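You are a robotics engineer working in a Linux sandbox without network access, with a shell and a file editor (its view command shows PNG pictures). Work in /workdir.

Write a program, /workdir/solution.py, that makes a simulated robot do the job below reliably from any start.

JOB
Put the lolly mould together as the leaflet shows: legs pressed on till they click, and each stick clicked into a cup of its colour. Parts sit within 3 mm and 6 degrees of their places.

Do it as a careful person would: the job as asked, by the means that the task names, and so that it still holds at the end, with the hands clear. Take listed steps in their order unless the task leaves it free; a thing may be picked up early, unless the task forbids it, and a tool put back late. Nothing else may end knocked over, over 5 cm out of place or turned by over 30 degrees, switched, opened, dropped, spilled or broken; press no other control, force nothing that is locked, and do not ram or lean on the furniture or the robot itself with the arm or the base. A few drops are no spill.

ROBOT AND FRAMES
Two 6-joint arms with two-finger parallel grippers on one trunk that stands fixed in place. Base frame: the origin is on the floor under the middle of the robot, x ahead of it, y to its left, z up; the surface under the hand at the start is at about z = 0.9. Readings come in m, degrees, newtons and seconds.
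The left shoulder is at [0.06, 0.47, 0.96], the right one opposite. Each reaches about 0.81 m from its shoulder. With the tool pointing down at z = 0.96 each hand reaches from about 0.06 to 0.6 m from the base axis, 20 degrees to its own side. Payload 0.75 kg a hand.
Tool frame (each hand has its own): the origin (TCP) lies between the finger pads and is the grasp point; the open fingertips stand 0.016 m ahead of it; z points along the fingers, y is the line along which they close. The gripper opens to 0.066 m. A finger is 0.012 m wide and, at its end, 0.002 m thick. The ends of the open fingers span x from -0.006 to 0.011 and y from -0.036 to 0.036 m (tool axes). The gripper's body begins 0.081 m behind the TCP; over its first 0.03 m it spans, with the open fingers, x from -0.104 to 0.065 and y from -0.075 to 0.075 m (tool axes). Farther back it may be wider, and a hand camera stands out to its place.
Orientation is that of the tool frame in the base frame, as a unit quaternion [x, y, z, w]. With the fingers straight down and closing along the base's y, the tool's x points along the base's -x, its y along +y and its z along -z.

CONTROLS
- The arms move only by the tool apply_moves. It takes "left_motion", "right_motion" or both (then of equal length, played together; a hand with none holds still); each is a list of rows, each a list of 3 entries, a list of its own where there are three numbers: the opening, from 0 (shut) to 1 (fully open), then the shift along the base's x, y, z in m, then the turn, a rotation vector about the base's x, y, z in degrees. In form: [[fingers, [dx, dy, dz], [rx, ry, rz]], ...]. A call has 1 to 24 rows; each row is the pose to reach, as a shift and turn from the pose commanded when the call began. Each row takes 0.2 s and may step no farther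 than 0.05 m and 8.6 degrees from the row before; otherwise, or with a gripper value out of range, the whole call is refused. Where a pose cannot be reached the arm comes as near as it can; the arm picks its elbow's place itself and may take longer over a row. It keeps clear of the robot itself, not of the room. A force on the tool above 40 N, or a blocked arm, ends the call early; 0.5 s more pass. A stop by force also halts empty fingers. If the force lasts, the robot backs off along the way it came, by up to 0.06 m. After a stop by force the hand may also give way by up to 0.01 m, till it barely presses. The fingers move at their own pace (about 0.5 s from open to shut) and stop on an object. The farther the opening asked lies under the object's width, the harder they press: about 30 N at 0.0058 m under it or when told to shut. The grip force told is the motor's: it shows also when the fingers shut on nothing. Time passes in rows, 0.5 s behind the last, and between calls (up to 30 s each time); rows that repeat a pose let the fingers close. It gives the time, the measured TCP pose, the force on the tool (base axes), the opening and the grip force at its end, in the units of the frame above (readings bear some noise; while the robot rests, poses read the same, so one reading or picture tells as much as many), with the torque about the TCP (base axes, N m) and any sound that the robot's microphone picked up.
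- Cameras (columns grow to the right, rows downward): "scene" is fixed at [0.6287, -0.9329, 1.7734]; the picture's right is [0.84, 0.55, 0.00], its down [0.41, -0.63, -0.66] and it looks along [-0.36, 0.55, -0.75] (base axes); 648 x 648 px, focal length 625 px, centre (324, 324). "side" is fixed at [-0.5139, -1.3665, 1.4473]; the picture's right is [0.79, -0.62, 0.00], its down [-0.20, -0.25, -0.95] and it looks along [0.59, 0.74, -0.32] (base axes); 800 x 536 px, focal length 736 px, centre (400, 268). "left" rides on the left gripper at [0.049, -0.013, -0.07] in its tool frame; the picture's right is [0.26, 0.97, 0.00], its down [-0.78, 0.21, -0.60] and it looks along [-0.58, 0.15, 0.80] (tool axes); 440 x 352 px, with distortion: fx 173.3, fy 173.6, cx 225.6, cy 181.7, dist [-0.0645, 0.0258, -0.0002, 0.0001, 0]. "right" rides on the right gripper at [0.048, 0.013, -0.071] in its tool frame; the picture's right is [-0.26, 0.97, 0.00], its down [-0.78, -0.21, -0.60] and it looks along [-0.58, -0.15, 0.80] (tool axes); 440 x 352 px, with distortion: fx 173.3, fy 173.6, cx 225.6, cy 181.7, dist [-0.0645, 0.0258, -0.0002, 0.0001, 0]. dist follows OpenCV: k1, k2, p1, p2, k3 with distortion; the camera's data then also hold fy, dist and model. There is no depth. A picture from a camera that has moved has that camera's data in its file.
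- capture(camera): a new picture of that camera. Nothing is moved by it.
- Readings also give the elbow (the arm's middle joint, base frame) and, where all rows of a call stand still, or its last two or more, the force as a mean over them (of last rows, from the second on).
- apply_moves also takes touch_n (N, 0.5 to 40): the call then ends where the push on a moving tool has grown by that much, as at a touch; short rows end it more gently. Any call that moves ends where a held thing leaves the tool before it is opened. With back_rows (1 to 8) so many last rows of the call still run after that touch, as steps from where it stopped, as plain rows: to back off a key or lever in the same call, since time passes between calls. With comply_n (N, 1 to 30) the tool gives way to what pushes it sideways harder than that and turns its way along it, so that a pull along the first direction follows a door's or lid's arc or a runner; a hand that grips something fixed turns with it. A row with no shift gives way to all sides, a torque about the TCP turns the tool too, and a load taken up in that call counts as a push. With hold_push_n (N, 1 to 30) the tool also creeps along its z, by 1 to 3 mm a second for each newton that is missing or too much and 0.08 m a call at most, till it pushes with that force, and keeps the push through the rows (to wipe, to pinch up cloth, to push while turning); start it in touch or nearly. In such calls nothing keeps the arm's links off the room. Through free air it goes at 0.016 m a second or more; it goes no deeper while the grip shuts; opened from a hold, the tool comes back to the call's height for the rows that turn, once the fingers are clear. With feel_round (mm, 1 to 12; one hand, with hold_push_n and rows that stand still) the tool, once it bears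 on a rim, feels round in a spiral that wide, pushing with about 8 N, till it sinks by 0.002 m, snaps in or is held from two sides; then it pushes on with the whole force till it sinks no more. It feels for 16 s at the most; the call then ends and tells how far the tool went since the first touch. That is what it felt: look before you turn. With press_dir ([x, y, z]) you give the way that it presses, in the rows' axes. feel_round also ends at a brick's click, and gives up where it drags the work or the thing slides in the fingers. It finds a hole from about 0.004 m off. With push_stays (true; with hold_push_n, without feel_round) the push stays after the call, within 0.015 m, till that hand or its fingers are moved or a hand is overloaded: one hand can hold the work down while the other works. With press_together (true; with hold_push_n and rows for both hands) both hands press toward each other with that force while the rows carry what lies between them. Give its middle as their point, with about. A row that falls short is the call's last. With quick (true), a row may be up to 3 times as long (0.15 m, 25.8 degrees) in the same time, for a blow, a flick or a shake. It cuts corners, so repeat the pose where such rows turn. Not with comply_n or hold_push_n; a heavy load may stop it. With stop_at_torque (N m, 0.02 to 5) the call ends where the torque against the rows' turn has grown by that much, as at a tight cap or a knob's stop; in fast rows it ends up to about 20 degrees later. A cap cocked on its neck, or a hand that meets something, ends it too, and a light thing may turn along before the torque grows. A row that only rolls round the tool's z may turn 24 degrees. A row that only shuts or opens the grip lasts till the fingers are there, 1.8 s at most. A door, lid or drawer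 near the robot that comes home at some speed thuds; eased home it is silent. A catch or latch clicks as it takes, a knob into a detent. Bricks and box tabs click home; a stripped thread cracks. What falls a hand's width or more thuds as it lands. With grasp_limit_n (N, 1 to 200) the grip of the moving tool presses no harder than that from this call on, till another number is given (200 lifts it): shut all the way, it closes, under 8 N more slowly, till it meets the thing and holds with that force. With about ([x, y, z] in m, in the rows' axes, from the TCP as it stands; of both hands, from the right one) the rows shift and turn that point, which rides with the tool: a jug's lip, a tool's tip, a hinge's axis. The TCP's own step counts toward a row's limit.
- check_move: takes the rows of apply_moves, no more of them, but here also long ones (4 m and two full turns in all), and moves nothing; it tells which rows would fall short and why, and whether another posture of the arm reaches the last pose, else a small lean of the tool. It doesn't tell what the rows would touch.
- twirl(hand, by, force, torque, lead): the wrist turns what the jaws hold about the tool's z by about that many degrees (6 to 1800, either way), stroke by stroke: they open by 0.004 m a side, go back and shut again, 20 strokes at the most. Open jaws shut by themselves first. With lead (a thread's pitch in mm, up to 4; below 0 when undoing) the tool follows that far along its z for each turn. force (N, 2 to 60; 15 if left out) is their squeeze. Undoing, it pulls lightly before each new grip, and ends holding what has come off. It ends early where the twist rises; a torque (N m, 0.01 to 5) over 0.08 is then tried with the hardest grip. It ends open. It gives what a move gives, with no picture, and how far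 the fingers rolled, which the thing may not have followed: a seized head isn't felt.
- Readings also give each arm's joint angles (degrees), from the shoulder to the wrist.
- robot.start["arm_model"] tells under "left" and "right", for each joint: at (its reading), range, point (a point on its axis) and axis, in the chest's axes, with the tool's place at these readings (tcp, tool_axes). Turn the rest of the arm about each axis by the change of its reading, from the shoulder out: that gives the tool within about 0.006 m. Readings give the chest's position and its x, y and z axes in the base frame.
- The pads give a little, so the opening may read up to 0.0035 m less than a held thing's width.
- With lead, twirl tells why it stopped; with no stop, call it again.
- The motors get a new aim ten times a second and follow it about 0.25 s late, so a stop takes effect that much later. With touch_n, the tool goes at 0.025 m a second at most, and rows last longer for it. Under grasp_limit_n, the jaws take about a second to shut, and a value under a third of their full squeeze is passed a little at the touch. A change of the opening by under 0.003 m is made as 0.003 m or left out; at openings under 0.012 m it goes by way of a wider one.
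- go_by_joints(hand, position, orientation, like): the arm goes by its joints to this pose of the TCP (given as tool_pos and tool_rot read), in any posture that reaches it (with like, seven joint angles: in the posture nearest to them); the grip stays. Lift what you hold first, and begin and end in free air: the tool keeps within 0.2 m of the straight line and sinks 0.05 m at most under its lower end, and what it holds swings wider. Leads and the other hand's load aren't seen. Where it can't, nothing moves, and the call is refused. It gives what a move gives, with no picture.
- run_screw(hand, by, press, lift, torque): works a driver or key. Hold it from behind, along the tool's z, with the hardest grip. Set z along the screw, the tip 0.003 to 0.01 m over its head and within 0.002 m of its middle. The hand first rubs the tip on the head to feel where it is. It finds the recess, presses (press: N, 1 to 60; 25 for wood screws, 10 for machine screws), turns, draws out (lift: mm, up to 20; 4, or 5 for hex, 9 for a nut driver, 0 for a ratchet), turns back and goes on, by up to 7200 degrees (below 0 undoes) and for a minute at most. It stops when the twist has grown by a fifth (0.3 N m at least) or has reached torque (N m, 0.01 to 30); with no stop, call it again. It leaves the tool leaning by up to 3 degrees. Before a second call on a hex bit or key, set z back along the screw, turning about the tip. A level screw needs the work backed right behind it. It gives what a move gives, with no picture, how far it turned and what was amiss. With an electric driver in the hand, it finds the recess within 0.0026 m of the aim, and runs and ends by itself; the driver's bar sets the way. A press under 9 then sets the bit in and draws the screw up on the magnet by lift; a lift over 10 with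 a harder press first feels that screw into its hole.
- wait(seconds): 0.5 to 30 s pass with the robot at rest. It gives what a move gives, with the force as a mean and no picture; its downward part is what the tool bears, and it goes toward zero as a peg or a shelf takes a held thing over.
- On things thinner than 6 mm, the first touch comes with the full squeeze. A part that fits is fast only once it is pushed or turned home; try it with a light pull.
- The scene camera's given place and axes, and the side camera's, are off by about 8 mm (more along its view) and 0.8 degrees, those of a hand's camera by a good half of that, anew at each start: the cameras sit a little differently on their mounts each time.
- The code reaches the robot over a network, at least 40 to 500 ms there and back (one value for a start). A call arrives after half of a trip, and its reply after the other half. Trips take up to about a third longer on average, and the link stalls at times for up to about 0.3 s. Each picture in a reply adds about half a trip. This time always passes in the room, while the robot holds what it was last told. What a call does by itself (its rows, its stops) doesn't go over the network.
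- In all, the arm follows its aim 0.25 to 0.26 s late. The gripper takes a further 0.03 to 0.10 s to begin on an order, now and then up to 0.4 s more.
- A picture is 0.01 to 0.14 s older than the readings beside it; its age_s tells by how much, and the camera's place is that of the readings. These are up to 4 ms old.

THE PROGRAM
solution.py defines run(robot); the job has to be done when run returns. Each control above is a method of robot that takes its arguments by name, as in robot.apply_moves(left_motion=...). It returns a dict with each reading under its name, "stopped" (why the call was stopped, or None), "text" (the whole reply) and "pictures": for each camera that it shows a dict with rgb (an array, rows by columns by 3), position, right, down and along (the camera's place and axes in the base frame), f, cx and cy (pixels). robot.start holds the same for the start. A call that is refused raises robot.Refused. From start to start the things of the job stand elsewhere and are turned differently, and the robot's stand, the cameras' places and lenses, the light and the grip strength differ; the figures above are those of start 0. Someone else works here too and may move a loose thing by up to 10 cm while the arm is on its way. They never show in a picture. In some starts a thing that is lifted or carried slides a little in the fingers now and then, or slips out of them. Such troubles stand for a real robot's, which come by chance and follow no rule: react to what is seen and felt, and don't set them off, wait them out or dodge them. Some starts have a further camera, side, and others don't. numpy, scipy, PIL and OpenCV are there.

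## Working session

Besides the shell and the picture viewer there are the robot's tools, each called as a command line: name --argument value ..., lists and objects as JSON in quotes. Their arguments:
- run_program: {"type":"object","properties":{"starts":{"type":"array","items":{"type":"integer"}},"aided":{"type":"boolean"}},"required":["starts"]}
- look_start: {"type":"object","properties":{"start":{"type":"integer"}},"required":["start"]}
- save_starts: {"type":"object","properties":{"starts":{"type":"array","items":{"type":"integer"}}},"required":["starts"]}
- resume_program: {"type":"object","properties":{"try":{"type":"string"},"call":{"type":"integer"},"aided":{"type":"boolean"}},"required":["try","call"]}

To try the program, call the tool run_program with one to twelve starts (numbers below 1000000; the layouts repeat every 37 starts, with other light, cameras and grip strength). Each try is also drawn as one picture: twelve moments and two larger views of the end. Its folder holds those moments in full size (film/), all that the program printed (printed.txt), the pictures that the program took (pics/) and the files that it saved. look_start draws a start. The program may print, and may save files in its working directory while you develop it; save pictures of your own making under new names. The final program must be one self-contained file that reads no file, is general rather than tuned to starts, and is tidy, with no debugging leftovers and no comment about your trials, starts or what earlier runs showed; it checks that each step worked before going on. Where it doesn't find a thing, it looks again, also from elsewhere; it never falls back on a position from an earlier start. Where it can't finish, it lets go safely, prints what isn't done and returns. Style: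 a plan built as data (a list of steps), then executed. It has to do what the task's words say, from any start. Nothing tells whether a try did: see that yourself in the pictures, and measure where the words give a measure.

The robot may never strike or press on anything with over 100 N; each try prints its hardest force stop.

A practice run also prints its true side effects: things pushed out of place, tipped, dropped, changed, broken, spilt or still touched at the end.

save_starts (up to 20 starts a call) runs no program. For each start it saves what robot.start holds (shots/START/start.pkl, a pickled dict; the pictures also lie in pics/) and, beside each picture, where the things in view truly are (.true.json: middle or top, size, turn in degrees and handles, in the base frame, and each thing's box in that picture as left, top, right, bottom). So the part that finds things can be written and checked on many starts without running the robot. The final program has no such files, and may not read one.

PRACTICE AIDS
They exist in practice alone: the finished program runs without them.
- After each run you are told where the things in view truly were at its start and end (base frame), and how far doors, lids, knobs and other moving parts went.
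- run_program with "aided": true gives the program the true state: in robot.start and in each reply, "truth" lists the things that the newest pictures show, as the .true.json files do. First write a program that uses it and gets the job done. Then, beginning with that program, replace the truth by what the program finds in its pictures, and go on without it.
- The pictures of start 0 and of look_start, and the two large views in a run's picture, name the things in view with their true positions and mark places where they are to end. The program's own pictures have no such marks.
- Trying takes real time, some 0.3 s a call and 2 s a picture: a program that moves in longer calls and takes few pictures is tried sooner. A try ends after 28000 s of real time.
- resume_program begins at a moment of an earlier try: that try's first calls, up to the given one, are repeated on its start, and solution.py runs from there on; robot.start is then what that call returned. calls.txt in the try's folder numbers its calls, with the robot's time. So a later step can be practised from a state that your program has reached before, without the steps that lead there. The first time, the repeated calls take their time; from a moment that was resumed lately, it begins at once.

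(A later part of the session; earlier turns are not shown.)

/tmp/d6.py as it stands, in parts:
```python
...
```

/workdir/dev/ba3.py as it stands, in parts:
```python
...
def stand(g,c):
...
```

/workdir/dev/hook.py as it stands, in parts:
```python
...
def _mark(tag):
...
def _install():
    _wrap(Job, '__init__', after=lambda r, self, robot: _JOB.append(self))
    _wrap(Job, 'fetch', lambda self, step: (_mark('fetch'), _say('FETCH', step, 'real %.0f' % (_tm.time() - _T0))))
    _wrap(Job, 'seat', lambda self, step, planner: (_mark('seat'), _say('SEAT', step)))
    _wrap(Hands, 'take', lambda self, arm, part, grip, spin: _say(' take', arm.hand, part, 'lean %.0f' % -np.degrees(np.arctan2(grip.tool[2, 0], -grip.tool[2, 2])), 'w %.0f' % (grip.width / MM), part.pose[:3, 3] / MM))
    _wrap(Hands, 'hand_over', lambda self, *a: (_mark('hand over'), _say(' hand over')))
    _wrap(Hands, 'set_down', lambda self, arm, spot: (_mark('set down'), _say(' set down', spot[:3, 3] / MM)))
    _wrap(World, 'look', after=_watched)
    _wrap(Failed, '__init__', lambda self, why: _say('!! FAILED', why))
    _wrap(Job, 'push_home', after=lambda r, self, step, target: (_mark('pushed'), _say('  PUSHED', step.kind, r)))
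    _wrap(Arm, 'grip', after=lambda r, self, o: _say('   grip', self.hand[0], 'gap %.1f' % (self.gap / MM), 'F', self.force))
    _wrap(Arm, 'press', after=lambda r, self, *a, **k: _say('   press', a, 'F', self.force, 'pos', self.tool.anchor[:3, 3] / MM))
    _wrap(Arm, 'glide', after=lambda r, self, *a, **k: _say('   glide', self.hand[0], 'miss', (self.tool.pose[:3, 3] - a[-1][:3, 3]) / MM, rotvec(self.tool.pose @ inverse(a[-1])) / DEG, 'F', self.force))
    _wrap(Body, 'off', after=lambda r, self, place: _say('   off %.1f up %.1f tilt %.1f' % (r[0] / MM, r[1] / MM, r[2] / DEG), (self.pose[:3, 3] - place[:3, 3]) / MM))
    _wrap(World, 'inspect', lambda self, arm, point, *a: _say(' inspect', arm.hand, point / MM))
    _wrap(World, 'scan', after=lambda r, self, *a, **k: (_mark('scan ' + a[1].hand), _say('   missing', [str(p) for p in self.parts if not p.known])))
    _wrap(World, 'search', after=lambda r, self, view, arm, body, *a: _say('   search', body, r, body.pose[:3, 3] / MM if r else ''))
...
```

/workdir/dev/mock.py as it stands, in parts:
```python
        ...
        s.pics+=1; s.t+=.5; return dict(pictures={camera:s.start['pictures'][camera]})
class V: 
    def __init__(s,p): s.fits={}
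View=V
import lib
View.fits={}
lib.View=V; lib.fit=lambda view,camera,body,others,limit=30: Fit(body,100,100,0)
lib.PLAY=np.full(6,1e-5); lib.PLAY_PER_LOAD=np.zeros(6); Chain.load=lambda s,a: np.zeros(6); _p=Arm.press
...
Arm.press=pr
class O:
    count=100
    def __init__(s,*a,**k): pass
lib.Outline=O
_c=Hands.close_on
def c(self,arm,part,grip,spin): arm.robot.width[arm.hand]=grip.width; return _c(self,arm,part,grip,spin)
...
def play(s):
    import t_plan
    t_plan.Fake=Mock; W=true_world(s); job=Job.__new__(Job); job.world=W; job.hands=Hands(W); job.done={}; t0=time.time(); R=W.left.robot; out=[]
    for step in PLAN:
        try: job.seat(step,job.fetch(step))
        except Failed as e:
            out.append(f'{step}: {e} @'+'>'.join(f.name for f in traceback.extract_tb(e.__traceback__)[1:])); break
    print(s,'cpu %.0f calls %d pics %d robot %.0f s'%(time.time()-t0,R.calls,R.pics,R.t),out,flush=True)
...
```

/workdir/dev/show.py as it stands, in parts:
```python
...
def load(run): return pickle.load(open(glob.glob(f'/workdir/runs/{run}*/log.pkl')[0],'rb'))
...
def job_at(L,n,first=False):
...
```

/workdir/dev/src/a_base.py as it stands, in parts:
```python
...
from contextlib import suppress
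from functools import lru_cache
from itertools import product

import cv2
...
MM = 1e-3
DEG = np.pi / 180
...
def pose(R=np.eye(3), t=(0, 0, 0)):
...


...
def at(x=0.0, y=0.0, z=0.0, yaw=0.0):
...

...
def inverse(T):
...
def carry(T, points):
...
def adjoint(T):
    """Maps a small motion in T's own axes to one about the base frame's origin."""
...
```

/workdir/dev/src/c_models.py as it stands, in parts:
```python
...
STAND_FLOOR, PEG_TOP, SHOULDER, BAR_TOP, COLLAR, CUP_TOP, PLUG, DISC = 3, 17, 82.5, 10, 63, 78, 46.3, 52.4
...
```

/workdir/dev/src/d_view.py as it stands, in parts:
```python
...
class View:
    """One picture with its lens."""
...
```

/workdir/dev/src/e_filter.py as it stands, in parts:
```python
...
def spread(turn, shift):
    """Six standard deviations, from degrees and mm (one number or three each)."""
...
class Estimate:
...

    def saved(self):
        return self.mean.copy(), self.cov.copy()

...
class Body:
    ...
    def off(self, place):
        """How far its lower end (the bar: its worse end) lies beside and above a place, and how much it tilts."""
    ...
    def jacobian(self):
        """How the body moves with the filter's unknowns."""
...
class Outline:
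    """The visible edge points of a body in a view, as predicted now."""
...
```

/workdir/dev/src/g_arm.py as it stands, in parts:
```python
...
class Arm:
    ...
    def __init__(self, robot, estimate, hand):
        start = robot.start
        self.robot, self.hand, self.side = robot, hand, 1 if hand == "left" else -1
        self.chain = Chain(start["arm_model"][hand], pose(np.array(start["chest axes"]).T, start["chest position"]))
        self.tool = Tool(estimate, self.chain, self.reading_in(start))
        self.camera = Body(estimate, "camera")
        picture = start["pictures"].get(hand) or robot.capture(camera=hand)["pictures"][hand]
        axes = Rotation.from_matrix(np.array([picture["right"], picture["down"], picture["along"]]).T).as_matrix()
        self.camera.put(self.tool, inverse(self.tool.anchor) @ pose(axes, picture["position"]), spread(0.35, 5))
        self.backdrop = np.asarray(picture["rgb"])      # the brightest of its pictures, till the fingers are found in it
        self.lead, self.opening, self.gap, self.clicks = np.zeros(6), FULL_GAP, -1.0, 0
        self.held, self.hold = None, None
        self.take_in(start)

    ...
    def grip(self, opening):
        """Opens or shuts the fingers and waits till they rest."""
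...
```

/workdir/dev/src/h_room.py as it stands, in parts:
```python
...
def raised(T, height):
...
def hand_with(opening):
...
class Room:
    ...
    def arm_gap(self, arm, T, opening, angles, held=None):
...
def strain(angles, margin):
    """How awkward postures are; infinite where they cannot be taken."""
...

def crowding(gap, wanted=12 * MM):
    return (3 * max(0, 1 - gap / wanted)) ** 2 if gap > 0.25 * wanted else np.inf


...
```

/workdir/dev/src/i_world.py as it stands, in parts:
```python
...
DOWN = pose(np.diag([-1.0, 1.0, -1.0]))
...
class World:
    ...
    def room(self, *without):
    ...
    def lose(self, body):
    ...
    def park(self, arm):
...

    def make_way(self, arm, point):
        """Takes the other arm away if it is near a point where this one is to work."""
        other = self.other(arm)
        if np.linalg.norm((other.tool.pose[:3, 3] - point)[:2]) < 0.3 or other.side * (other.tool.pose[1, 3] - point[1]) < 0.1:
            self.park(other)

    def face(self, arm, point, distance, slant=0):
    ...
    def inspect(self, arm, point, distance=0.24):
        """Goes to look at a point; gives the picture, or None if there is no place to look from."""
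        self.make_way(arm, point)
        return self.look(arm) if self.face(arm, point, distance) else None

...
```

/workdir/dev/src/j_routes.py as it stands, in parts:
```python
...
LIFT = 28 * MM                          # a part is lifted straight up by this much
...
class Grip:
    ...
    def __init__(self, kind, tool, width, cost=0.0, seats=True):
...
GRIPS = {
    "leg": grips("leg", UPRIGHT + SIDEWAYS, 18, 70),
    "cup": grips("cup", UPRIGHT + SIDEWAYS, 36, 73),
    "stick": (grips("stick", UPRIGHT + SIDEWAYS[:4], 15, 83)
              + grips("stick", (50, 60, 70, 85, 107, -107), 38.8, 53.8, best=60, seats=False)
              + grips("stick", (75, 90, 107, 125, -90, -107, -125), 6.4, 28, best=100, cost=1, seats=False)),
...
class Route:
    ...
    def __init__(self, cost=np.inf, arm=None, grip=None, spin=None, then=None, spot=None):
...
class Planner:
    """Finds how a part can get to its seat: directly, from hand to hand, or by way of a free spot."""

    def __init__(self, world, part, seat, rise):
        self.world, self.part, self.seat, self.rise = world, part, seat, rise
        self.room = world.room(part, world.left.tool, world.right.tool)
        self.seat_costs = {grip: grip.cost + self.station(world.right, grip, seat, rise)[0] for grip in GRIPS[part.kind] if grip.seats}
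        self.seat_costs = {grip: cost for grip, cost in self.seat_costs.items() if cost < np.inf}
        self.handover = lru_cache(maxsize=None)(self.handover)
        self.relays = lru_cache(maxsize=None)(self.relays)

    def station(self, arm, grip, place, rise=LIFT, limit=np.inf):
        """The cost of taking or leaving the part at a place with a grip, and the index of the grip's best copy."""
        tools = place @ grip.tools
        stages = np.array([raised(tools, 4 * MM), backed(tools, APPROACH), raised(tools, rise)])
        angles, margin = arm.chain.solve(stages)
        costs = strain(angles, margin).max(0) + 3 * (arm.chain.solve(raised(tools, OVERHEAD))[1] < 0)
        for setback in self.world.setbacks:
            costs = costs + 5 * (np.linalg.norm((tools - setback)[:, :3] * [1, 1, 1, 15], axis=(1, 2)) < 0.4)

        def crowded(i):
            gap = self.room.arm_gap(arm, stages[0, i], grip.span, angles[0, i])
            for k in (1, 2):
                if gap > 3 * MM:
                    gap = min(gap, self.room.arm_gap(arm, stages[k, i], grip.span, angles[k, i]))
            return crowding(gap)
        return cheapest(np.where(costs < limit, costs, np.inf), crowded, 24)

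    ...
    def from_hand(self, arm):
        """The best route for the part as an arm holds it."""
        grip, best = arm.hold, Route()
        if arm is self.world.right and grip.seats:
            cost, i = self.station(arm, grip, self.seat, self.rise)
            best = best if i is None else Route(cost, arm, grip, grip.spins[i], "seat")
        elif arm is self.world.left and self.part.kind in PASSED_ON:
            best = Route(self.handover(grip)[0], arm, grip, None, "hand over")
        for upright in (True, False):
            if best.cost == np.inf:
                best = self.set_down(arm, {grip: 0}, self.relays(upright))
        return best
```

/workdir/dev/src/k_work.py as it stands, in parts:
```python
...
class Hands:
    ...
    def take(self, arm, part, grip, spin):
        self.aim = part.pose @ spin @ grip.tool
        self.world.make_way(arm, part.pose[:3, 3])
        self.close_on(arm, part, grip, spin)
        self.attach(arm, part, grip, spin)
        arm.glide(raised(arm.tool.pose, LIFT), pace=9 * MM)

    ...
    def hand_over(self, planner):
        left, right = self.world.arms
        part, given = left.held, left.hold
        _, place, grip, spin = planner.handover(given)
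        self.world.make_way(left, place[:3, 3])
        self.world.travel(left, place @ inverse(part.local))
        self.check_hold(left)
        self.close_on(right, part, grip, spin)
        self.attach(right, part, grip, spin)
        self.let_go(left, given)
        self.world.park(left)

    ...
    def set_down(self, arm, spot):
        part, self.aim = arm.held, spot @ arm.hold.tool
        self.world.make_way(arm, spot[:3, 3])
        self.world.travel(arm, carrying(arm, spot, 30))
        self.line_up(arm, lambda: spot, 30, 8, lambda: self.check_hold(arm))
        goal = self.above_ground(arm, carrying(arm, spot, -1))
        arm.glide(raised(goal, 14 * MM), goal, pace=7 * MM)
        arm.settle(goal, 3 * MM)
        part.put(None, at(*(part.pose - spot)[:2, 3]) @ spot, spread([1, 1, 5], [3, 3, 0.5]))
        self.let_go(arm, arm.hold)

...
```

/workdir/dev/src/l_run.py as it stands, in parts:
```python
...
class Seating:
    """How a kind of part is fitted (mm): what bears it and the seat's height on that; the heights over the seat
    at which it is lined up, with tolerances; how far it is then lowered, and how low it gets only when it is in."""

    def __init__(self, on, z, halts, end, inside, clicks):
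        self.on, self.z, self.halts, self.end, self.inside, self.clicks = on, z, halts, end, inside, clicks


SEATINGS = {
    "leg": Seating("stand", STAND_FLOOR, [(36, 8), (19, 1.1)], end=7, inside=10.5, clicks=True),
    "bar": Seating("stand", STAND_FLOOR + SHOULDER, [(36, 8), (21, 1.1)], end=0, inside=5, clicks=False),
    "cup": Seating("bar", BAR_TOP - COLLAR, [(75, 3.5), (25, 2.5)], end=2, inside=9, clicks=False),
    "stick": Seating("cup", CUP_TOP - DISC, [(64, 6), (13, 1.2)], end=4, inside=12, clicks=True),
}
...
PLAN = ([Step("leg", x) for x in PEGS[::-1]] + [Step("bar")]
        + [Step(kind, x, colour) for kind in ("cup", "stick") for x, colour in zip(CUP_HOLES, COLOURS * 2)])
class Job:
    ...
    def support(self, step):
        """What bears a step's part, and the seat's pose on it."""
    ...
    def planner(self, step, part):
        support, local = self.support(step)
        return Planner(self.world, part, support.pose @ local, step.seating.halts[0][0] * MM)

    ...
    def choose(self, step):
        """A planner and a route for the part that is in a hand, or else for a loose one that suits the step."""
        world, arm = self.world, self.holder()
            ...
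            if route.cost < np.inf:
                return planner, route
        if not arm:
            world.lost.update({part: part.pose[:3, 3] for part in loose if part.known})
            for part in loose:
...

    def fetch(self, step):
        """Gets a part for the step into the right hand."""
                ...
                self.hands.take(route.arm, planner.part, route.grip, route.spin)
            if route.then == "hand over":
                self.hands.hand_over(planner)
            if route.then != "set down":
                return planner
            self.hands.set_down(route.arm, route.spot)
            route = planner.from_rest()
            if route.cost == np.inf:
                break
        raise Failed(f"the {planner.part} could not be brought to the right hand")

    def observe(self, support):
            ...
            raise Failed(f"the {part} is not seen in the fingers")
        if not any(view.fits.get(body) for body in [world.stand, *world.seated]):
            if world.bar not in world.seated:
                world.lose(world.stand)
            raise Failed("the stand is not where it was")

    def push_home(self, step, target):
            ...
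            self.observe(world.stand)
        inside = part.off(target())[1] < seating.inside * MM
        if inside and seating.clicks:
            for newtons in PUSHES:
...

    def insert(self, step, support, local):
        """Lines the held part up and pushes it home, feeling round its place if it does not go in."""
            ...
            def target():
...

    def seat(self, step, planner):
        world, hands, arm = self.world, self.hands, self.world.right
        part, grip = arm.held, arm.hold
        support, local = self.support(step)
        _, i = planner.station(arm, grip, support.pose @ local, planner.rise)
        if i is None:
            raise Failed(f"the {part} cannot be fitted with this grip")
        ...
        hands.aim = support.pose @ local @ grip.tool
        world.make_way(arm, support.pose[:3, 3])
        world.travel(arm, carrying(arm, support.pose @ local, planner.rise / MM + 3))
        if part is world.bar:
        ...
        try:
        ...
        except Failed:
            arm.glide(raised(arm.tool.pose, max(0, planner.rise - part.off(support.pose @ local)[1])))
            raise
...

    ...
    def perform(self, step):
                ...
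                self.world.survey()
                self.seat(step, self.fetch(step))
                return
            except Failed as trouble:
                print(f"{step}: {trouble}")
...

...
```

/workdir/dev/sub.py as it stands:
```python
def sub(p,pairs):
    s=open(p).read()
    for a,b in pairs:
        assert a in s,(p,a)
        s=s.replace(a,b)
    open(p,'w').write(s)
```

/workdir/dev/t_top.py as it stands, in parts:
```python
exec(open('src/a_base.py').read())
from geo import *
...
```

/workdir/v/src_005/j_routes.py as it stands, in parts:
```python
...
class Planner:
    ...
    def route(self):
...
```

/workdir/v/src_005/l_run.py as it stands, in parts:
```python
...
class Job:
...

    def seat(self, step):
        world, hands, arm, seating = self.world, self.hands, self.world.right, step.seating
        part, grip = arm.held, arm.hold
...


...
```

```bash
cd /workdir/dev; python3 - <<'E'
from sub import sub
sub('src/a_base.py',[('from functools import lru_cache\nfrom itertools import product\n','from functools import cached_property, lru_cache\nfrom itertools import product\nfrom types import SimpleNamespace\n')])
sub('src/g_arm.py',[('''        self.backdrop = np.asarray''','''        self.lens = View(picture)
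        self.backdrop = np.asarray''')])
sub('src/j_routes.py',[('''    def __init__(self, world, part, seat, rise):
        self.world, self.part, self.seat, self.rise = world, part, seat, rise
        self.room = world.room(part, world.left.tool, world.right.tool)
        self.seat_costs = {grip: grip.cost + self.station(world.right, grip, seat, rise)[0] for grip in GRIPS[part.kind] if grip.seats}
        self.seat_costs = {grip: cost for grip, cost in self.seat_costs.items() if cost < np.inf}
        self.handover = lru_cache(maxsize=None)(self.handover)
        self.relays = lru_cache(maxsize=None)(self.relays)

    def station(self, arm, grip, place, rise=LIFT, limit=np.inf):
        """The cost of taking or leaving the part at a place with a grip, and the index of the grip's best copy."""
''','''    def __init__(self, world, part, support, seat, seating):
        self.world, self.part, self.support, self.seat, self.seating = world, part, support, seat, seating
        self.room = world.room(part, world.left.tool, world.right.tool)
        self.leeway = isinstance(part.parent, Tool)     # a grip that is already made is not given up lightly
        self.handover = lru_cache(maxsize=None)(self.handover)
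        self.relays = lru_cache(maxsize=None)(self.relays)

    @cached_property
    def seat_costs(self):
        costs = {grip: grip.cost + self.fitting(grip)[0] for grip in GRIPS[self.part.kind] if grip.seats}
        return {grip: cost for grip, cost in costs.items() if cost < np.inf}

    def vagueness(self, grip, spin):
        """How uncertain the seat's place will be, as the right hand's camera sees it just before the part goes in."""
        world, (height, _) = self.world, self.seating.halts[-1]
        place = raised(self.seat, height * MM) @ spin
        camera = SimpleNamespace(pose=place @ grip.tool @ world.right.camera.local)
        screens = [SimpleNamespace(**vars(body), pose=T) for body, T in ((self.part, place), (hand_with(grip.width), place @ grip.tool))]
        info = np.diag(spread(1, 4) ** -2)
        for body in {world.stand, self.support, self.support.parent or world.stand}:
            gains = Outline(world.right.lens, camera, body, screens + [world.stand, *world.seated]).gains() @ adjoint(pose(t=self.seat[:3, 3]))
            info = info + gains.T @ gains / 0.5 ** 2 / np.sqrt(max(1, len(gains) / 12))
        return np.sqrt(np.linalg.inv(info).diagonal()[3:5].sum())

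    def fitting(self, grip):
        """As station, for the seat."""
        def unseen(spin):
            return min(12, (self.vagueness(grip, spin) / (self.seating.vague * MM)) ** 2) if self.seating.vague else 0
        return self.station(self.world.right, grip, self.seat, self.seating.halts[0][0] * MM, extra=unseen)

    def station(self, arm, grip, place, rise=LIFT, limit=np.inf, extra=lambda spin: 0):
        """The cost of taking or leaving the part at a place with a grip, and the index of the grip's best copy."""
'''),
('''        costs = strain(angles, margin).max(0) + 3 *''','''        costs = strain(angles, margin + self.leeway * 5 * DEG).max(0) + 3 *'''),
('''            gap = self.room.arm_gap(arm, stages[0, i], grip.span, angles[0, i])
            for k in (1, 2):
                if gap > 3 * MM:
                    gap = min(gap, self.room.arm_gap(arm, stages[k, i], grip.span, angles[k, i]))
            return crowding(gap)
''','''            cost = 0
            for k in range(3):
                cost = max(cost, crowding(self.room.arm_gap(arm, stages[k, i], grip.span, angles[k, i]), leeway=self.leeway * 5 * MM))
                if cost == np.inf:
                    return cost
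            return cost + extra(grip.spins[i])
'''),
('''            cost, i = self.station(arm, grip, self.seat, self.rise)
''','''            cost, i = self.fitting(grip)
''')])
sub('src/h_room.py',[('''def crowding(gap, wanted=12 * MM):
    return (3 * max(0, 1 - gap / wanted)) ** 2 if gap > 0.25 * wanted else np.inf''','''def crowding(gap, wanted=12 * MM, leeway=0):
    return (3 * max(0, 1 - gap / wanted)) ** 2 if gap + leeway > 0.25 * wanted else np.inf''')])
E
cat > /tmp/d8.py <<'E'
import sys; sys.path.insert(0,'/workdir/dev')
from show import *
np.set_printoptions(precision=1,suppress=True,floatmode='fixed')
L=load('007_start32')
for n,k in ((7,0),(90,1),(145,3),(232,6),(316,9),(344,10),(423,13),(473,14)):
    job=job_at(L,n); W=job.world; step=PLAN[k]; sup,loc=job.support(step)
    part=[p for p in W.parts if p.kind==step.kind and p not in W.seated][0]
    pl=Planner(W,part,sup,sup.pose@loc,step.seating); print(step); t=time.time()
    for g in GRIPS[step.kind][:6]:
        print('  %2.0f'%np.degrees(np.arccos(-g.tool[2,2])),np.array([pl.vagueness(g,g.spins[i])/MM for i in list(range(-2,14))]))
    print(time.time()-t)
E
python3 /tmp/d8.py
```

```text
leg at 146 mm
  10 [0.5 0.4 0.3 0.3 0.3 0.4 0.5 0.5 0.4 0.4 0.4 0.3 0.3 0.3 0.3 0.2]
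  22 [0.6 0.4 0.4 0.3 0.4 0.5 0.6 0.6 0.6 0.8 0.4 0.4 0.3 0.3 0.3 0.2]
  32 [0.5 0.4 0.3 0.3 0.3 0.4 0.6 0.7 0.9 1.0 0.5 0.4 0.4 0.3 0.3 0.2]
  42 [0.6 0.4 0.3 0.3 0.3 0.4 0.6 0.7 0.8 0.9 0.7 0.4 0.4 0.3 0.3 0.3]
  50 [1.6 0.9 0.5 0.4 0.4 0.6 1.3 1.9 2.0 1.6 1.1 0.5 0.4 0.3 0.4 0.9]
  57 [3.3 3.1 0.8 0.5 0.6 1.3 3.3 3.4 3.4 3.2 2.5 0.5 0.4 0.3 1.1 3.4]
0.6798009872436523
leg at -146 mm
  10 [0.3 0.3 0.3 0.2 0.3 0.3 0.3 0.3 0.3 0.4 0.4 0.5 0.5 0.4 0.3 0.3]
  22 [0.3 0.3 0.3 0.2 0.3 0.3 0.3 0.3 0.5 0.7 0.6 0.6 0.6 0.4 0.4 0.3]
  32 [0.4 0.3 0.3 0.2 0.3 0.3 0.4 0.4 0.7 0.9 0.8 0.7 0.5 0.4 0.3 0.3]
  42 [0.4 0.3 0.3 0.3 0.3 0.3 0.4 0.6 0.9 0.8 0.8 0.7 0.6 0.4 0.3 0.3]
  50 [0.4 0.3 0.4 0.9 0.5 0.3 0.4 0.7 1.0 1.3 1.7 1.9 1.6 0.9 0.5 0.4]
  57 [0.4 0.3 0.6 3.4 3.0 0.6 0.4 2.7 3.2 3.3 3.4 3.3 3.3 3.1 1.0 0.5]
0.6815781593322754
pink cup at -110 mm
  10 [0.2 0.1 0.1 0.2 0.1 0.1 0.2 0.1 0.1 0.1 0.1 0.1 0.2 0.2 0.3 1.0]
  22 [0.2 0.2 0.2 0.7 0.2 0.2 0.2 0.1 0.1 0.4 0.1 0.1 0.1 0.2 0.2 0.9]
  32 [0.2 0.2 0.2 0.6 0.2 0.2 0.2 0.1 0.2 0.3 0.3 0.2 0.2 0.2 0.3 0.7]
  42 [0.2 0.2 0.2 0.6 0.2 0.2 0.2 0.2 0.3 0.3 0.3 0.4 0.3 0.2 0.3 0.6]
  50 [0.2 0.2 0.3 0.6 0.3 0.2 0.2 0.3 0.2 0.2 0.3 0.3 0.3 0.3 0.3 0.5]
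  57 [0.2 0.2 0.3 0.5 0.3 0.2 0.2 0.2 0.2 0.2 0.1 0.2 0.4 0.3 0.4 0.4]
1.6099891662597656
pink cup at 22 mm
  10 [0.3 0.2 0.2 0.3 0.2 0.2 0.2 0.2 0.2 0.1 0.1 0.2 0.3 0.2 0.2 0.8]
  22 [0.2 0.2 0.3 0.6 0.2 0.2 0.2 0.2 0.2 0.3 0.1 0.1 0.2 0.3 0.3 0.7]
  32 [0.2 0.2 0.3 0.6 0.3 0.2 0.2 0.2 0.2 0.4 0.2 0.1 0.2 0.2 0.3 0.7]
  42 [0.3 0.3 0.4 0.8 0.3 0.3 0.2 0.2 0.4 0.4 0.3 0.2 0.2 0.2 0.3 0.6]
  50 [0.3 0.4 0.5 1.1 0.4 0.4 0.3 0.4 0.3 0.2 0.3 0.2 0.2 0.2 0.3 0.5]
  57 [0.4 0.5 0.7 1.6 0.6 0.4 0.3 0.3 0.2 0.2 0.1 0.3 0.2 0.2 0.3 0.5]
1.8200249671936035
pink stick at -110 mm
  10 [0.1 0.1 0.1 0.2 0.2 0.1 0.1 0.1 0.1 0.1 0.1 0.1 0.1 0.1 0.1 0.2]
  22 [0.2 0.2 0.1 0.1 0.1 0.2 0.4 0.3 0.3 0.2 0.1 0.1 0.1 0.2 0.2 0.2]
  32 [0.2 0.2 0.2 0.1 0.2 0.2 0.4 0.4 0.3 0.2 0.2 0.1 0.2 0.2 0.2 0.2]
  42 [0.4 0.4 0.3 0.2 0.2 0.2 0.3 0.4 0.2 0.2 0.2 0.2 0.3 0.4 0.5 0.4]
  50 [0.4 0.3 0.3 0.2 0.2 0.2 0.3 0.6 0.2 0.2 0.2 0.4 0.4 0.4 0.4 0.5]
  57 [0.4 0.3 0.3 0.2 0.2 0.2 0.3 0.6 0.2 0.2 0.2 0.4 0.4 0.4 0.4 0.5]
2.9784326553344727
yellow stick at -66 mm
  10 [0.1 0.2 0.3 0.3 0.4 0.2 0.3 0.3 0.1 0.1 0.1 0.1 0.1 0.2 0.2 0.2]
  22 [0.1 0.1 0.2 0.3 0.5 0.3 0.5 0.2 0.2 0.1 0.1 0.2 0.2 0.2 0.2 0.2]
  32 [0.1 0.2 0.2 0.3 1.5 0.5 1.3 0.3 0.2 0.1 0.2 0.2 0.2 0.2 0.2 0.2]
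  42 [0.3 0.3 0.3 0.3 1.6 0.5 1.5 0.3 0.3 0.2 0.3 0.4 0.5 0.5 0.2 0.2]
  50 [0.5 0.3 0.3 0.3 1.8 0.8 1.2 0.3 0.2 0.6 0.4 0.4 0.5 0.5 0.4 0.3]
  57 [0.5 0.5 0.3 0.3 1.8 2.6 1.4 0.3 0.2 0.5 0.4 0.4 0.4 0.5 0.5 0.4]
3.647836446762085
yellow stick at 66 mm
  10 [0.2 0.2 0.2 0.2 0.3 0.2 0.2 0.2 0.2 0.2 0.2 0.1 0.1 0.2 0.3 0.3]
  22 [0.2 0.2 0.2 0.2 0.3 0.6 0.3 0.2 0.2 0.2 0.2 0.2 0.1 0.1 0.2 0.3]
  32 [0.2 0.2 0.2 0.3 0.6 0.5 0.7 0.3 0.2 0.2 0.2 0.2 0.1 0.2 0.2 0.2]
  42 [0.4 0.5 0.3 0.5 0.5 0.5 0.6 0.3 0.2 0.4 0.4 0.4 0.4 0.2 0.2 0.3]
  50 [0.4 0.4 0.4 0.5 0.9 1.9 0.6 0.2 0.3 0.4 0.4 0.3 0.5 0.3 0.3 0.3]
  57 [0.4 0.5 0.6 0.8 1.2 2.7 0.7 0.3 0.4 0.4 0.4 0.4 0.4 0.5 0.3 0.3]
4.04437780380249
teal stick at 110 mm
  10 [0.2 0.2 0.2 0.2 0.2 0.3 0.2 0.2 0.2 0.2 0.2 0.2 0.1 0.1 0.2 0.2]
  22 [0.2 0.2 0.2 0.2 0.2 0.3 0.2 0.2 0.2 0.2 0.2 0.2 0.1 0.1 0.1 0.2]
  32 [0.2 0.2 0.2 0.2 0.2 0.3 0.2 0.2 0.2 0.2 0.2 0.2 0.1 0.1 0.2 0.2]
  42 [0.5 0.4 0.4 0.3 0.2 0.4 0.2 0.2 0.3 0.3 0.4 0.3 0.3 0.2 0.2 0.2]
  50 [0.4 0.5 0.6 0.5 0.3 0.5 0.3 0.4 0.4 0.4 0.4 0.3 0.3 0.2 0.2 0.2]
  57 [0.4 0.5 0.5 0.5 0.5 0.6 0.4 0.5 0.5 0.4 0.3 0.2 0.3 0.2 0.2 0.2]
4.209060430526733
```

```bash
cd /workdir/dev; python3 - <<'E'
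from sub import sub
sub('src/e_filter.py',[('''    def saved(self):''','''    def measure(self, gains, surprise, sigma):
        """Takes in one measured value, given by how much it exceeds what was expected."""
        reach = self.cov @ gains
        share = reach / (gains @ reach + sigma ** 2)
        self.mean, self.cov = self.mean + share * surprise, self.cov - np.outer(share, reach)

    def saved(self):''')])
sub('src/l_run.py',[('''    """How a kind of part is fitted (mm): what bears it and the seat's height on that; the heights over the seat
    at which it is lined up, with tolerances; how far it is then lowered, and how low it gets only when it is in."""

    def __init__(self, on, z, halts, end, inside, clicks):
        self.on, self.z, self.halts, self.end, self.inside, self.clicks = on, z, halts, end, inside, clicks
''','''    """How a kind of part is fitted. Lengths are in mm, heights count from the seat."""

    def __init__(self, on, z, halts, end, inside, clicks, vague=None):
        self.on, self.z = on, z     # what bears it, and the seat's height on that
        self.halts = halts          # the heights at which it is lined up, with tolerances
        self.end = end              # how far it is then lowered
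        self.inside = inside        # how low it gets only when it is in
        self.clicks = clicks        # whether it has to be pressed till it clicks
        self.vague = vague          # how well the hand's own camera should tell the seat's place
'''),
('inside=10.5, clicks=True)','inside=10.5, clicks=True, vague=0.4)'),('inside=9, clicks=False)','inside=9, clicks=False, vague=1.0)'),('inside=12, clicks=True)','inside=12, clicks=True, vague=0.45)'),
('''        return Planner(self.world, part, support.pose @ local, step.seating.halts[0][0] * MM)''','''        return Planner(self.world, part, support, support.pose @ local, step.seating)'''),
('''                return planner
            self.hands.set_down(route.arm, route.spot)
''','''                return
            self.hands.set_down(route.arm, route.spot)
            planner = self.planner(step, planner.part)
'''),
('''        if not any(view.fits.get(body) for body in [world.stand, *world.seated]):
            if world.bar not in world.seated:
                world.lose(world.stand)
            raise''','''        fits = [result for body, result in view.fits.items() if body is world.stand or body in world.seated]
        if not any(fits) and sum(result.count for result in fits) > 40:
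            world.lose(world.stand)
            raise'''),
('''        inside = part.off(target())[1] < seating.inside * MM
''','''        above = part.off(target())[1]
        inside = above < seating.inside * MM
        if step.kind == "leg" and not inside:       # it stands on top of the peg, which tells its height
            motion = adjoint(inverse(part.pose)) @ (part.jacobian() - world.stand.jacobian())
            world.estimate.measure(motion[5], (PEG_TOP - STAND_FLOOR - 0.5) * MM - above, 0.8 * MM)
'''),
('''    def seat(self, step, planner):
''','''    def seat(self, step):
'''),
('''        _, i = planner.station(arm, grip, support.pose @ local, planner.rise)
''','''        rise, (_, i) = step.seating.halts[0][0], self.planner(step, part).fitting(grip)
'''),
('planner.rise / MM + 3','rise + 3'),('planner.rise - part.off','rise * MM - part.off'),
('''                self.seat(step, self.fetch(step))
''','''                self.fetch(step)
                self.seat(step)
''')])
sub('hook.py',[("lambda self, step, planner: (_mark('seat')","lambda self, step: (_mark('seat')")])
sub('mock.py',[('job.seat(step,job.fetch(step))','job.fetch(step); job.seat(step)'),('''class O:
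    count=100
    def __init__(s,*a,**k): pass
lib.Outline=O
''',''),('''class V: 
    def __init__(s,p): s.fits={}
View=V
import lib
View.fits={}
lib.View=V; ''','''import lib
''')])
E
grep -n "seat_costs\|self.rise" src/*.py; (python3 mock.py 5 1 2 > /tmp/m1.txt 2>&1 &); python3 mock.py 32 25 11; cat /tmp/m1.txt
```

```text
src/j_routes.py:66:    def seat_costs(self):
src/j_routes.py:120:                 for grip, cost in self.seat_costs.items() for spin in grip.spins]
src/j_routes.py:145:        route = self.pick(self.world.right, self.seat_costs, place, "seat")
32 cpu 67 calls 198 pics 62 robot 454 s ['teal stick at -22 mm: no free way for the left arm @fetch>take>c>close_on>travel']
25 cpu 101 calls 211 pics 68 robot 477 s []
11 cpu 92 calls 233 pics 72 robot 531 s []
5 cpu 91 calls 261 pics 78 robot 583 s []
1 cpu 96 calls 265 pics 80 robot 604 s []
```

```bash
cd /workdir/dev; python3 /tmp/d6.py 32
```

```text
FAIL left held None 
start [[-0.868  0.479  0.131  0.27 ]
 [ 0.474  0.878 -0.072  0.33 ]
 [-0.149 -0.    -0.989  1.14 ]
 [ 0.     0.     0.     1.   ]] 
goal [[-0.242 -0.707  0.664  0.483]
 [-0.242  0.707  0.664  0.206]
 [-0.94   0.    -0.342  0.981]
 [ 0.     0.     0.     1.   ]]
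start [ 34.333 -23.822  98.53   -0.849  96.782   5.487] 29.218247651249246 [(204, 'kit'), (216, 'tool'), (226, 'bar')]
goal [ 53.852  34.416  80.127 -68.157  89.388 115.955] 35.583608042443274 [(22, 'teal stick'), (26, 'kit'), (27, 'tool')]
0.00 [0.27 0.33 1.14] (204, 'kit')
0.10 [0.298 0.328 1.125] (189, 'kit')
0.20 [0.325 0.324 1.11 ] (169, 'kit')
0.30 [0.351 0.318 1.096] (148, 'tool')
0.40 [0.376 0.31  1.081] (129, 'tool')
0.50 [0.399 0.299 1.066] (118, 'kit')
0.60 [0.42  0.286 1.051] (80, 'teal stick')
0.70 [0.44  0.27  1.035] (53, 'teal stick')
0.80 [0.457 0.251 1.018] (25, 'teal stick')
0.90 [0.471 0.23  1.   ] (16, 'teal stick')
1.00 [0.483 0.206 0.981] (22, 'teal stick')
32 cpu 67 calls 198 pics 62 robot 454 s ['teal stick at -22 mm: no free way for the left arm @fetch>take>c>close_on>travel']
```

```bash
cd /workdir/dev; grep -n "make_way" src/*.py; python3 - <<'E'
from sub import sub
sub('src/i_world.py',[('''    def make_way(self, arm, point):
        """Takes the other arm away if it is near a point where this one is to work."""
        other = self.other(arm)
        if np.linalg.norm((other.tool.pose[:3, 3] - point)[:2]) < 0.3 or other.side * (other.tool.pose[1, 3] - point[1]) < 0.1:
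            self.park(other)
''','''    def make_way(self, arm, goal):
        """Takes the other hand away if it is near the pose where this one is to work, or on the wrong side of it."""
        other, along = self.other(arm), [(0, 0, 0), (0, 0, -0.15)]
        apart = carry(other.tool.pose, along)[:, None, :2] - carry(goal, along)[:, :2]
        if np.linalg.norm(apart, axis=2).min() < 0.28 or (other.side * apart[..., 1]).min() < 0.1:
            self.park(other)
'''),('self.make_way(arm, point)','self.make_way(arm, at(*point) @ DOWN)')])
sub('src/k_work.py',[('self.world.make_way(arm, part.pose[:3, 3])','self.world.make_way(arm, self.aim)'),
('self.world.make_way(arm, spot[:3, 3])','self.world.make_way(arm, self.aim)'),
('self.world.make_way(left, place[:3, 3])','self.world.make_way(left, place @ given.tool)')])
sub('src/l_run.py',[('''        world.make_way(arm, support.pose[:3, 3])
        world.travel''','''        world.make_way(arm, hands.aim)
        world.travel'''),('''        world.make_way(arm, support.pose[:3, 3])
        if not step''','''        world.make_way(arm, hands.aim)
        if not step''')])
E
python3 mock.py 32; python3 build.py
```

```text
src/i_world.py:109:    def make_way(self, arm, point):
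src/i_world.py:137:        self.make_way(arm, point)
src/k_work.py:66:        self.world.make_way(arm, part.pose[:3, 3])
src/k_work.py:87:        self.world.make_way(left, place[:3, 3])
src/k_work.py:109:        self.world.make_way(arm, spot[:3, 3])
src/l_run.py:165:        world.make_way(arm, support.pose[:3, 3])
src/l_run.py:176:        world.make_way(arm, support.pose[:3, 3])
32 cpu 54 calls 276 pics 82 robot 646 s []
2000 lines
```

run_program --starts '[5,62]' --aided true

```text
start 5: the program ran to its end; ended at 997 s after 440 calls; force stops 1, the hardest at 48 N; side effects: none; picture: runs/008_start5/film.png
truly, at the start (base frame, m): mould stand middle [0.416, -0.168, 0.908], turned -90.0 degrees; holder bar middle [0.356, 0.27, 0.919], turned -90.0 degrees; lolly cup middle [0.477, 0.3, 0.943], turned -90.0 degrees; lolly cup middle [0.477, 0.12, 0.943], turned -90.0 degrees; lolly cup middle [0.477, 0.42, 0.943], turned -90.0 degrees; lolly cup middle [0.477, 0.24, 0.943], turned -90.0 degrees; lolly cup middle [0.477, 0.36, 0.943], turned -90.0 degrees; lolly cup middle [0.299, 0.084, 0.939], turned -3.0 degrees; stand leg middle [0.353, 0.461, 0.955], turned -90.0 degrees; stand leg middle [0.353, 0.079, 0.955], turned -90.0 degrees; lolly stick middle [0.417, 0.18, 0.951], turned -90.0 degrees; lolly stick middle [0.417, 0.36, 0.951], turned -90.0 degrees; lolly stick middle [0.417, 0.24, 0.951], turned -90.0 degrees; lolly stick middle [0.417, 0.42, 0.951], turned -90.0 degrees; lolly stick middle [0.321, -0.074, 0.92], turned 133.0 degrees; lolly stick middle [0.417, 0.3, 0.951], turned -90.0 degrees
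truly, at the end (base frame, m): mould stand middle [0.441, -0.151, 0.908], turned -86.0 degrees; holder bar middle [0.44, -0.152, 0.991], turned -86.0 degrees; lolly cup middle [0.438, -0.13, 0.971], turned -129.0 degrees; lolly cup middle [0.444, -0.217, 0.971], turned -107.0 degrees; lolly cup middle [0.431, -0.042, 0.971], turned -130.0 degrees; lolly cup middle [0.447, -0.263, 0.971], turned -108.0 degrees; lolly cup middle [0.434, -0.087, 0.971], turned -149.0 degrees; lolly cup middle [0.44, -0.174, 0.971], turned -12.0 degrees; stand leg middle [0.429, -0.005, 0.953], turned -115.0 degrees; stand leg middle [0.452, -0.296, 0.953], turned 124.0 degrees; lolly stick middle [0.447, -0.263, 1.006], turned -146.0 degrees; lolly stick middle [0.434, -0.087, 1.006], turned -129.0 degrees; lolly stick middle [0.44, -0.174, 1.006], turned 110.0 degrees; lolly stick middle [0.438, -0.13, 1.006], turned -117.0 degrees; lolly stick middle [0.444, -0.217, 1.006], turned 65.0 degrees; lolly stick middle [0.431, -0.042, 1.006], turned 139.0 degrees
pink stick at -110 mm: the pink stick has slid in the fingers
The mould is put together.
calls 440 robot s 996.9 real s 2577

start 62: the program ran to its end; ended at 820 s after 343 calls; force stops 0; side effects: none; picture: runs/008_start62/film.png
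truly, at the start (base frame, m): mould stand middle [0.37, -0.34, 0.908], turned -90.0 degrees; holder bar middle [0.284, 0.073, 0.919], turned -88.0 degrees; lolly cup middle [0.484, 0.045, 0.939], turned -105.0 degrees; lolly cup middle [0.452, -0.429, 0.939], turned -10.0 degrees; lolly cup middle [0.401, 0.227, 0.943], turned -88.0 degrees; lolly cup middle [0.406, 0.047, 0.943], turned -88.0 degrees; lolly cup middle [0.403, 0.167, 0.943], turned -88.0 degrees; lolly cup middle [0.408, -0.013, 0.943], turned -88.0 degrees; stand leg middle [0.276, 0.264, 0.955], turned -88.0 degrees; stand leg middle [0.286, -0.118, 0.955], turned -88.0 degrees; lolly stick middle [0.348, -0.015, 0.951], turned -88.0 degrees; lolly stick middle [0.343, 0.165, 0.951], turned -88.0 degrees; lolly stick middle [0.346, 0.045, 0.951], turned -88.0 degrees; lolly stick middle [0.341, 0.225, 0.951], turned -88.0 degrees; lolly stick middle [0.277, -0.235, 0.921], turned -30.0 degrees; lolly stick middle [0.344, 0.105, 0.951], turned -88.0 degrees
truly, at the end (base frame, m): mould stand middle [0.372, -0.332, 0.908], turned -91.0 degrees; holder bar middle [0.372, -0.331, 0.991], turned -91.0 degrees; lolly cup middle [0.369, -0.441, 0.971], turned 176.0 degrees; lolly cup middle [0.369, -0.398, 0.971], turned -57.0 degrees; lolly cup middle [0.374, -0.221, 0.971], turned -121.0 degrees; lolly cup middle [0.372, -0.309, 0.971], turned -77.0 degrees; lolly cup middle [0.372, -0.265, 0.971], turned -75.0 degrees; lolly cup middle [0.37, -0.354, 0.971], turned -69.0 degrees; stand leg middle [0.375, -0.186, 0.953], turned -62.0 degrees; stand leg middle [0.368, -0.478, 0.953], turned 116.0 degrees; lolly stick middle [0.369, -0.441, 1.006], turned -134.0 degrees; lolly stick middle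 [0.372, -0.265, 1.006], turned -172.0 degrees; lolly stick middle [0.37, -0.354, 1.006], turned -166.0 degrees; lolly stick middle [0.372, -0.309, 1.006], turned -107.0 degrees; lolly stick middle [0.369, -0.398, 1.006], turned 100.0 degrees; lolly stick middle [0.374, -0.221, 1.006], turned -166.0 degrees
teal stick at -22 mm: the teal stick has slid in the fingers
pink stick at 22 mm: the pink stick has slid in the fingers
The mould is put together.
calls 343 robot s 820.3 real s 2185
```

```bash
cd /workdir/dev; cat > brief.py <<'E'
"brief.py RUN...: one line per step"
import sys,glob,re
for run in sys.argv[1:]:
  for f in sorted(glob.glob(f'/workdir/runs/{run}*/trace.txt')):
    print('==',f); line=''
    for l in open(f):
        m=re.match(r'\s*(\d+)\s+(\d+)\s+(.*)',l)
        if not m: print(l.rstrip()); continue
        n,t,x=m.groups(); w=x.split()
        if w[0]=='FETCH': print(line); line=f'{n}/{t}s '+' '.join(w[1:-2]).replace(' mm','')+':'
        elif w[0]=='take': i=w.index('lean'); line+=f' T{w[1][0]}{w[i+1]}w{w[i+3]}'
        elif x.startswith('hand over'): line+=f' H@{n}'
        elif x.startswith('set down'): line+=f' S@{n}'
        elif w[0]=='SEAT': line+=f' seat@{n}'
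        elif w[0]=='press' and w[1]!='(0,)': line+=' p'+w[1].strip('(,)')
        elif w[0]=='PUSHED': line+=' +' if w[2]=='True' else f' -@{n}'
        elif w[0]=='!!': line+=f' [{n}: {x[10:90]}]'
        elif w[0]=='inspect': line+=' i'+w[1][0]
        elif w[0]=='REPLY' and 'snap' not in x: line+=f' <{n} {x[6:70]}>'
        elif w[0]=='END': line+=f' END {n}/{t}s'
    print(line)
E
python3 brief.py 008
```

```text
== /workdir/runs/008_start5/trace.txt
 il ir il
7/26s leg at 146: Tr42w18 seat@13 p24 +
23/64s leg at -146: Tl32w18 S@28 Tr32w18 seat@40 p24 +
50/126s bar at 0: Tl-0w14 H@55 seat@65 -@76 -@86 -@96 -@102 -@110 +
122/241s pink cup at -110: Tl22w36 S@127 Tr42w36 seat@139 +
147/304s yellow cup at -66: Tl32w36 S@152 Tr42w36 seat@165 +
174/362s teal cup at -22: Tr32w36 seat@181 +
189/396s pink cup at 22: Tl32w36 S@194 Tr42w36 seat@205 +
213/453s yellow cup at 66: Tl32w36 S@220 Tr42w36 seat@233 + ir
244/519s teal cup at 110: Tl32w36 S@249 Tr42w36 seat@261 +
269/577s pink stick at -110: Tr66w15 seat@276 p24 p27 <285 stopped in row 7 (right hand): the force on the tool passed its > [285: the right arm stopped: stopped in row 7 (right hand): the force on the tool pass] <286 None ['stops so far: 1, the hardest at 48 N']> -@286 <287 None ['stops so far: 1, the hardest at 48 N']> <289 None ['stops so far: 1, the hardest at 48 N']> <291 None ['stops so far: 1, the hardest at 48 N']> [292: the pink stick has slid in the fingers] <293 None ['stops so far: 1, the hardest at 48 N']> <294 None ['stops so far: 1, the hardest at 48 N']>
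294/633s pink stick at -110: seat@294 <295 None ['stops so far: 1, the hardest at 48 N']> <297 None ['stops so far: 1, the hardest at 48 N']> <299 None ['stops so far: 1, the hardest at 48 N']> <300 None ['stops so far: 1, the hardest at 48 N']> <301 None ['stops so far: 1, the hardest at 48 N']> p24 p27 <303 None ['stops so far: 1, the hardest at 48 N']> + <304 None ['stops so far: 1, the hardest at 48 N']> <305 None ['stops so far: 1, the hardest at 48 N']>
305/653s yellow stick at -66: Tl70w39 <306 None ['stops so far: 1, the hardest at 48 N']> <307 None ['stops so far: 1, the hardest at 48 N']> <309 None ['stops so far: 1, the hardest at 48 N']> <310 None ['stops so far: 1, the hardest at 48 N']> <311 None ['stops so far: 1, the hardest at 48 N']> H@311 <312 None ['stops so far: 1, the hardest at 48 N']> <313 None ['stops so far: 1, the hardest at 48 N']> <315 None ['stops so far: 1, the hardest at 48 N']> <317 None ['stops so far: 1, the hardest at 48 N']> <318 None ['stops so far: 1, the hardest at 48 N']> <319 None ['stops so far: 1, the hardest at 48 N']> <320 None ['stops so far: 1, the hardest at 48 N']> <321 None ['stops so far: 1, the hardest at 48 N']> seat@321 <322 None ['stops so far: 1, the hardest at 48 N']> <324 None ['stops so far: 1, the hardest at 48 N']> <326 None ['stops so far: 1, the hardest at 48 N']> <327 None ['stops so far: 1, the hardest at 48 N']> p24 <329 None ['stops so far: 1, the hardest at 48 N']> + <330 None ['stops so far: 1, the hardest at 48 N']> <331 None ['stops so far: 1, the hardest at 48 N']>
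331/723s teal stick at -22: Tl70w39 <332 None ['stops so far: 1, the hardest at 48 N']> <334 None ['stops so far: 1, the hardest at 48 N']> <335 None ['stops so far: 1, the hardest at 48 N']> <336 None ['stops so far: 1, the hardest at 48 N']> H@336 <337 None ['stops so far: 1, the hardest at 48 N']> <338 None ['stops so far: 1, the hardest at 48 N']> <339 None ['stops so far: 1, the hardest at 48 N']> <341 None ['stops so far: 1, the hardest at 48 N']> <343 None ['stops so far: 1, the hardest at 48 N']> <344 None ['stops so far: 1, the hardest at 48 N']> <345 None ['stops so far: 1, the hardest at 48 N']> <346 None ['stops so far: 1, the hardest at 48 N']> <347 None ['stops so far: 1, the hardest at 48 N']> seat@347 <348 None ['stops so far: 1, the hardest at 48 N']> <350 None ['stops so far: 1, the hardest at 48 N']> <352 None ['stops so far: 1, the hardest at 48 N']> <353 None ['stops so far: 1, the hardest at 48 N']> p24 <355 None ['stops so far: 1, the hardest at 48 N']> + <356 None ['stops so far: 1, the hardest at 48 N']> <357 None ['stops so far: 1, the hardest at 48 N']>
357/792s pink stick at 22: Tl70w39 <358 None ['stops so far: 1, the hardest at 48 N']> <359 None ['stops so far: 1, the hardest at 48 N']> <361 None ['stops so far: 1, the hardest at 48 N']> <362 None ['stops so far: 1, the hardest at 48 N']> <363 None ['stops so far: 1, the hardest at 48 N']> H@363 <364 None ['stops so far: 1, the hardest at 48 N']> <365 None ['stops so far: 1, the hardest at 48 N']> <366 None ['stops so far: 1, the hardest at 48 N']> <368 None ['stops so far: 1, the hardest at 48 N']> <370 None ['stops so far: 1, the hardest at 48 N']> <371 None ['stops so far: 1, the hardest at 48 N']> <372 None ['stops so far: 1, the hardest at 48 N']> <373 None ['stops so far: 1, the hardest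 at 48 N']> <374 None ['stops so far: 1, the hardest at 48 N']> seat@374 <375 None ['stops so far: 1, the hardest at 48 N']> <377 None ['stops so far: 1, the hardest at 48 N']> <379 None ['stops so far: 1, the hardest at 48 N']> <381 None ['stops so far: 1, the hardest at 48 N']> <382 None ['stops so far: 1, the hardest at 48 N']> <383 None ['stops so far: 1, the hardest at 48 N']> p24 <385 None ['stops so far: 1, the hardest at 48 N']> + <386 None ['stops so far: 1, the hardest at 48 N']> <387 None ['stops so far: 1, the hardest at 48 N']>
387/866s yellow stick at 66: Tl60w39 <388 None ['stops so far: 1, the hardest at 48 N']> <389 None ['stops so far: 1, the hardest at 48 N']> <391 None ['stops so far: 1, the hardest at 48 N']> <392 None ['stops so far: 1, the hardest at 48 N']> <393 None ['stops so far: 1, the hardest at 48 N']> H@393 <394 None ['stops so far: 1, the hardest at 48 N']> <395 None ['stops so far: 1, the hardest at 48 N']> <397 None ['stops so far: 1, the hardest at 48 N']> <399 None ['stops so far: 1, the hardest at 48 N']> <400 None ['stops so far: 1, the hardest at 48 N']> <401 None ['stops so far: 1, the hardest at 48 N']> <402 None ['stops so far: 1, the hardest at 48 N']> <403 None ['stops so far: 1, the hardest at 48 N']> seat@403 <404 None ['stops so far: 1, the hardest at 48 N']> <406 None ['stops so far: 1, the hardest at 48 N']> <408 None ['stops so far: 1, the hardest at 48 N']> <409 None ['stops so far: 1, the hardest at 48 N']> <410 None ['stops so far: 1, the hardest at 48 N']> p24 <412 None ['stops so far: 1, the hardest at 48 N']> + <413 None ['stops so far: 1, the hardest at 48 N']> <414 None ['stops so far: 1, the hardest at 48 N']>
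414/933s teal stick at 110: Tl70w39 <415 None ['stops so far: 1, the hardest at 48 N']> <417 None ['stops so far: 1, the hardest at 48 N']> <418 None ['stops so far: 1, the hardest at 48 N']> <419 None ['stops so far: 1, the hardest at 48 N']> H@419 <420 None ['stops so far: 1, the hardest at 48 N']> <421 None ['stops so far: 1, the hardest at 48 N']> <422 None ['stops so far: 1, the hardest at 48 N']> <424 None ['stops so far: 1, the hardest at 48 N']> <426 None ['stops so far: 1, the hardest at 48 N']> <427 None ['stops so far: 1, the hardest at 48 N']> <428 None ['stops so far: 1, the hardest at 48 N']> <429 None ['stops so far: 1, the hardest at 48 N']> <430 None ['stops so far: 1, the hardest at 48 N']> seat@430 <431 None ['stops so far: 1, the hardest at 48 N']> <433 None ['stops so far: 1, the hardest at 48 N']> <435 None ['stops so far: 1, the hardest at 48 N']> p24 <437 None ['stops so far: 1, the hardest at 48 N']> + <438 None ['stops so far: 1, the hardest at 48 N']> <439 None ['stops so far: 1, the hardest at 48 N']> <440 None ['stops so far: 1, the hardest at 48 N']> END 440/997s
== /workdir/runs/008_start62/trace.txt
 il ir il
6/23s leg at 146: Tr32w18 seat@13 p24 +
25/65s leg at -146: Tl42w18 S@30 Tr32w18 seat@42 p24 +
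51/128s bar at 0: Tl-0w14 H@57 seat@66 +
81/192s pink cup at -110: Tr50w36 seat@87 +
97/230s yellow cup at -66: Tr10w36 seat@103 +
112/262s teal cup at -22: Tr22w36 seat@119 +
127/297s pink cup at 22: Tr32w36 seat@134 +
143/331s yellow cup at 66: Tl32w36 S@151 Tr22w36 seat@162 +
170/392s teal cup at 110: Tl32w36 S@177 Tr22w36 seat@191 +
200/459s pink stick at -110: Tr32w15 seat@206 p24 +
216/494s yellow stick at -66: Tr107w6 S@221 Tr66w15 seat@234 p24 +
245/591s teal stick at -22: Tr32w15 seat@250 p24 p27 p34 -@259 [261: the teal stick has slid in the fingers]
263/633s teal stick at -22: seat@263 p24 +
273/651s pink stick at 22: Tl70w39 H@280 [284: the pink stick has slid in the fingers]
285/689s pink stick at 22: H@285 seat@296 p24 +
306/733s yellow stick at 66: Tr57w15 seat@313 p24 +
325/779s teal stick at 110: Tr42w15 seat@332 p24 + END 343/820s
```

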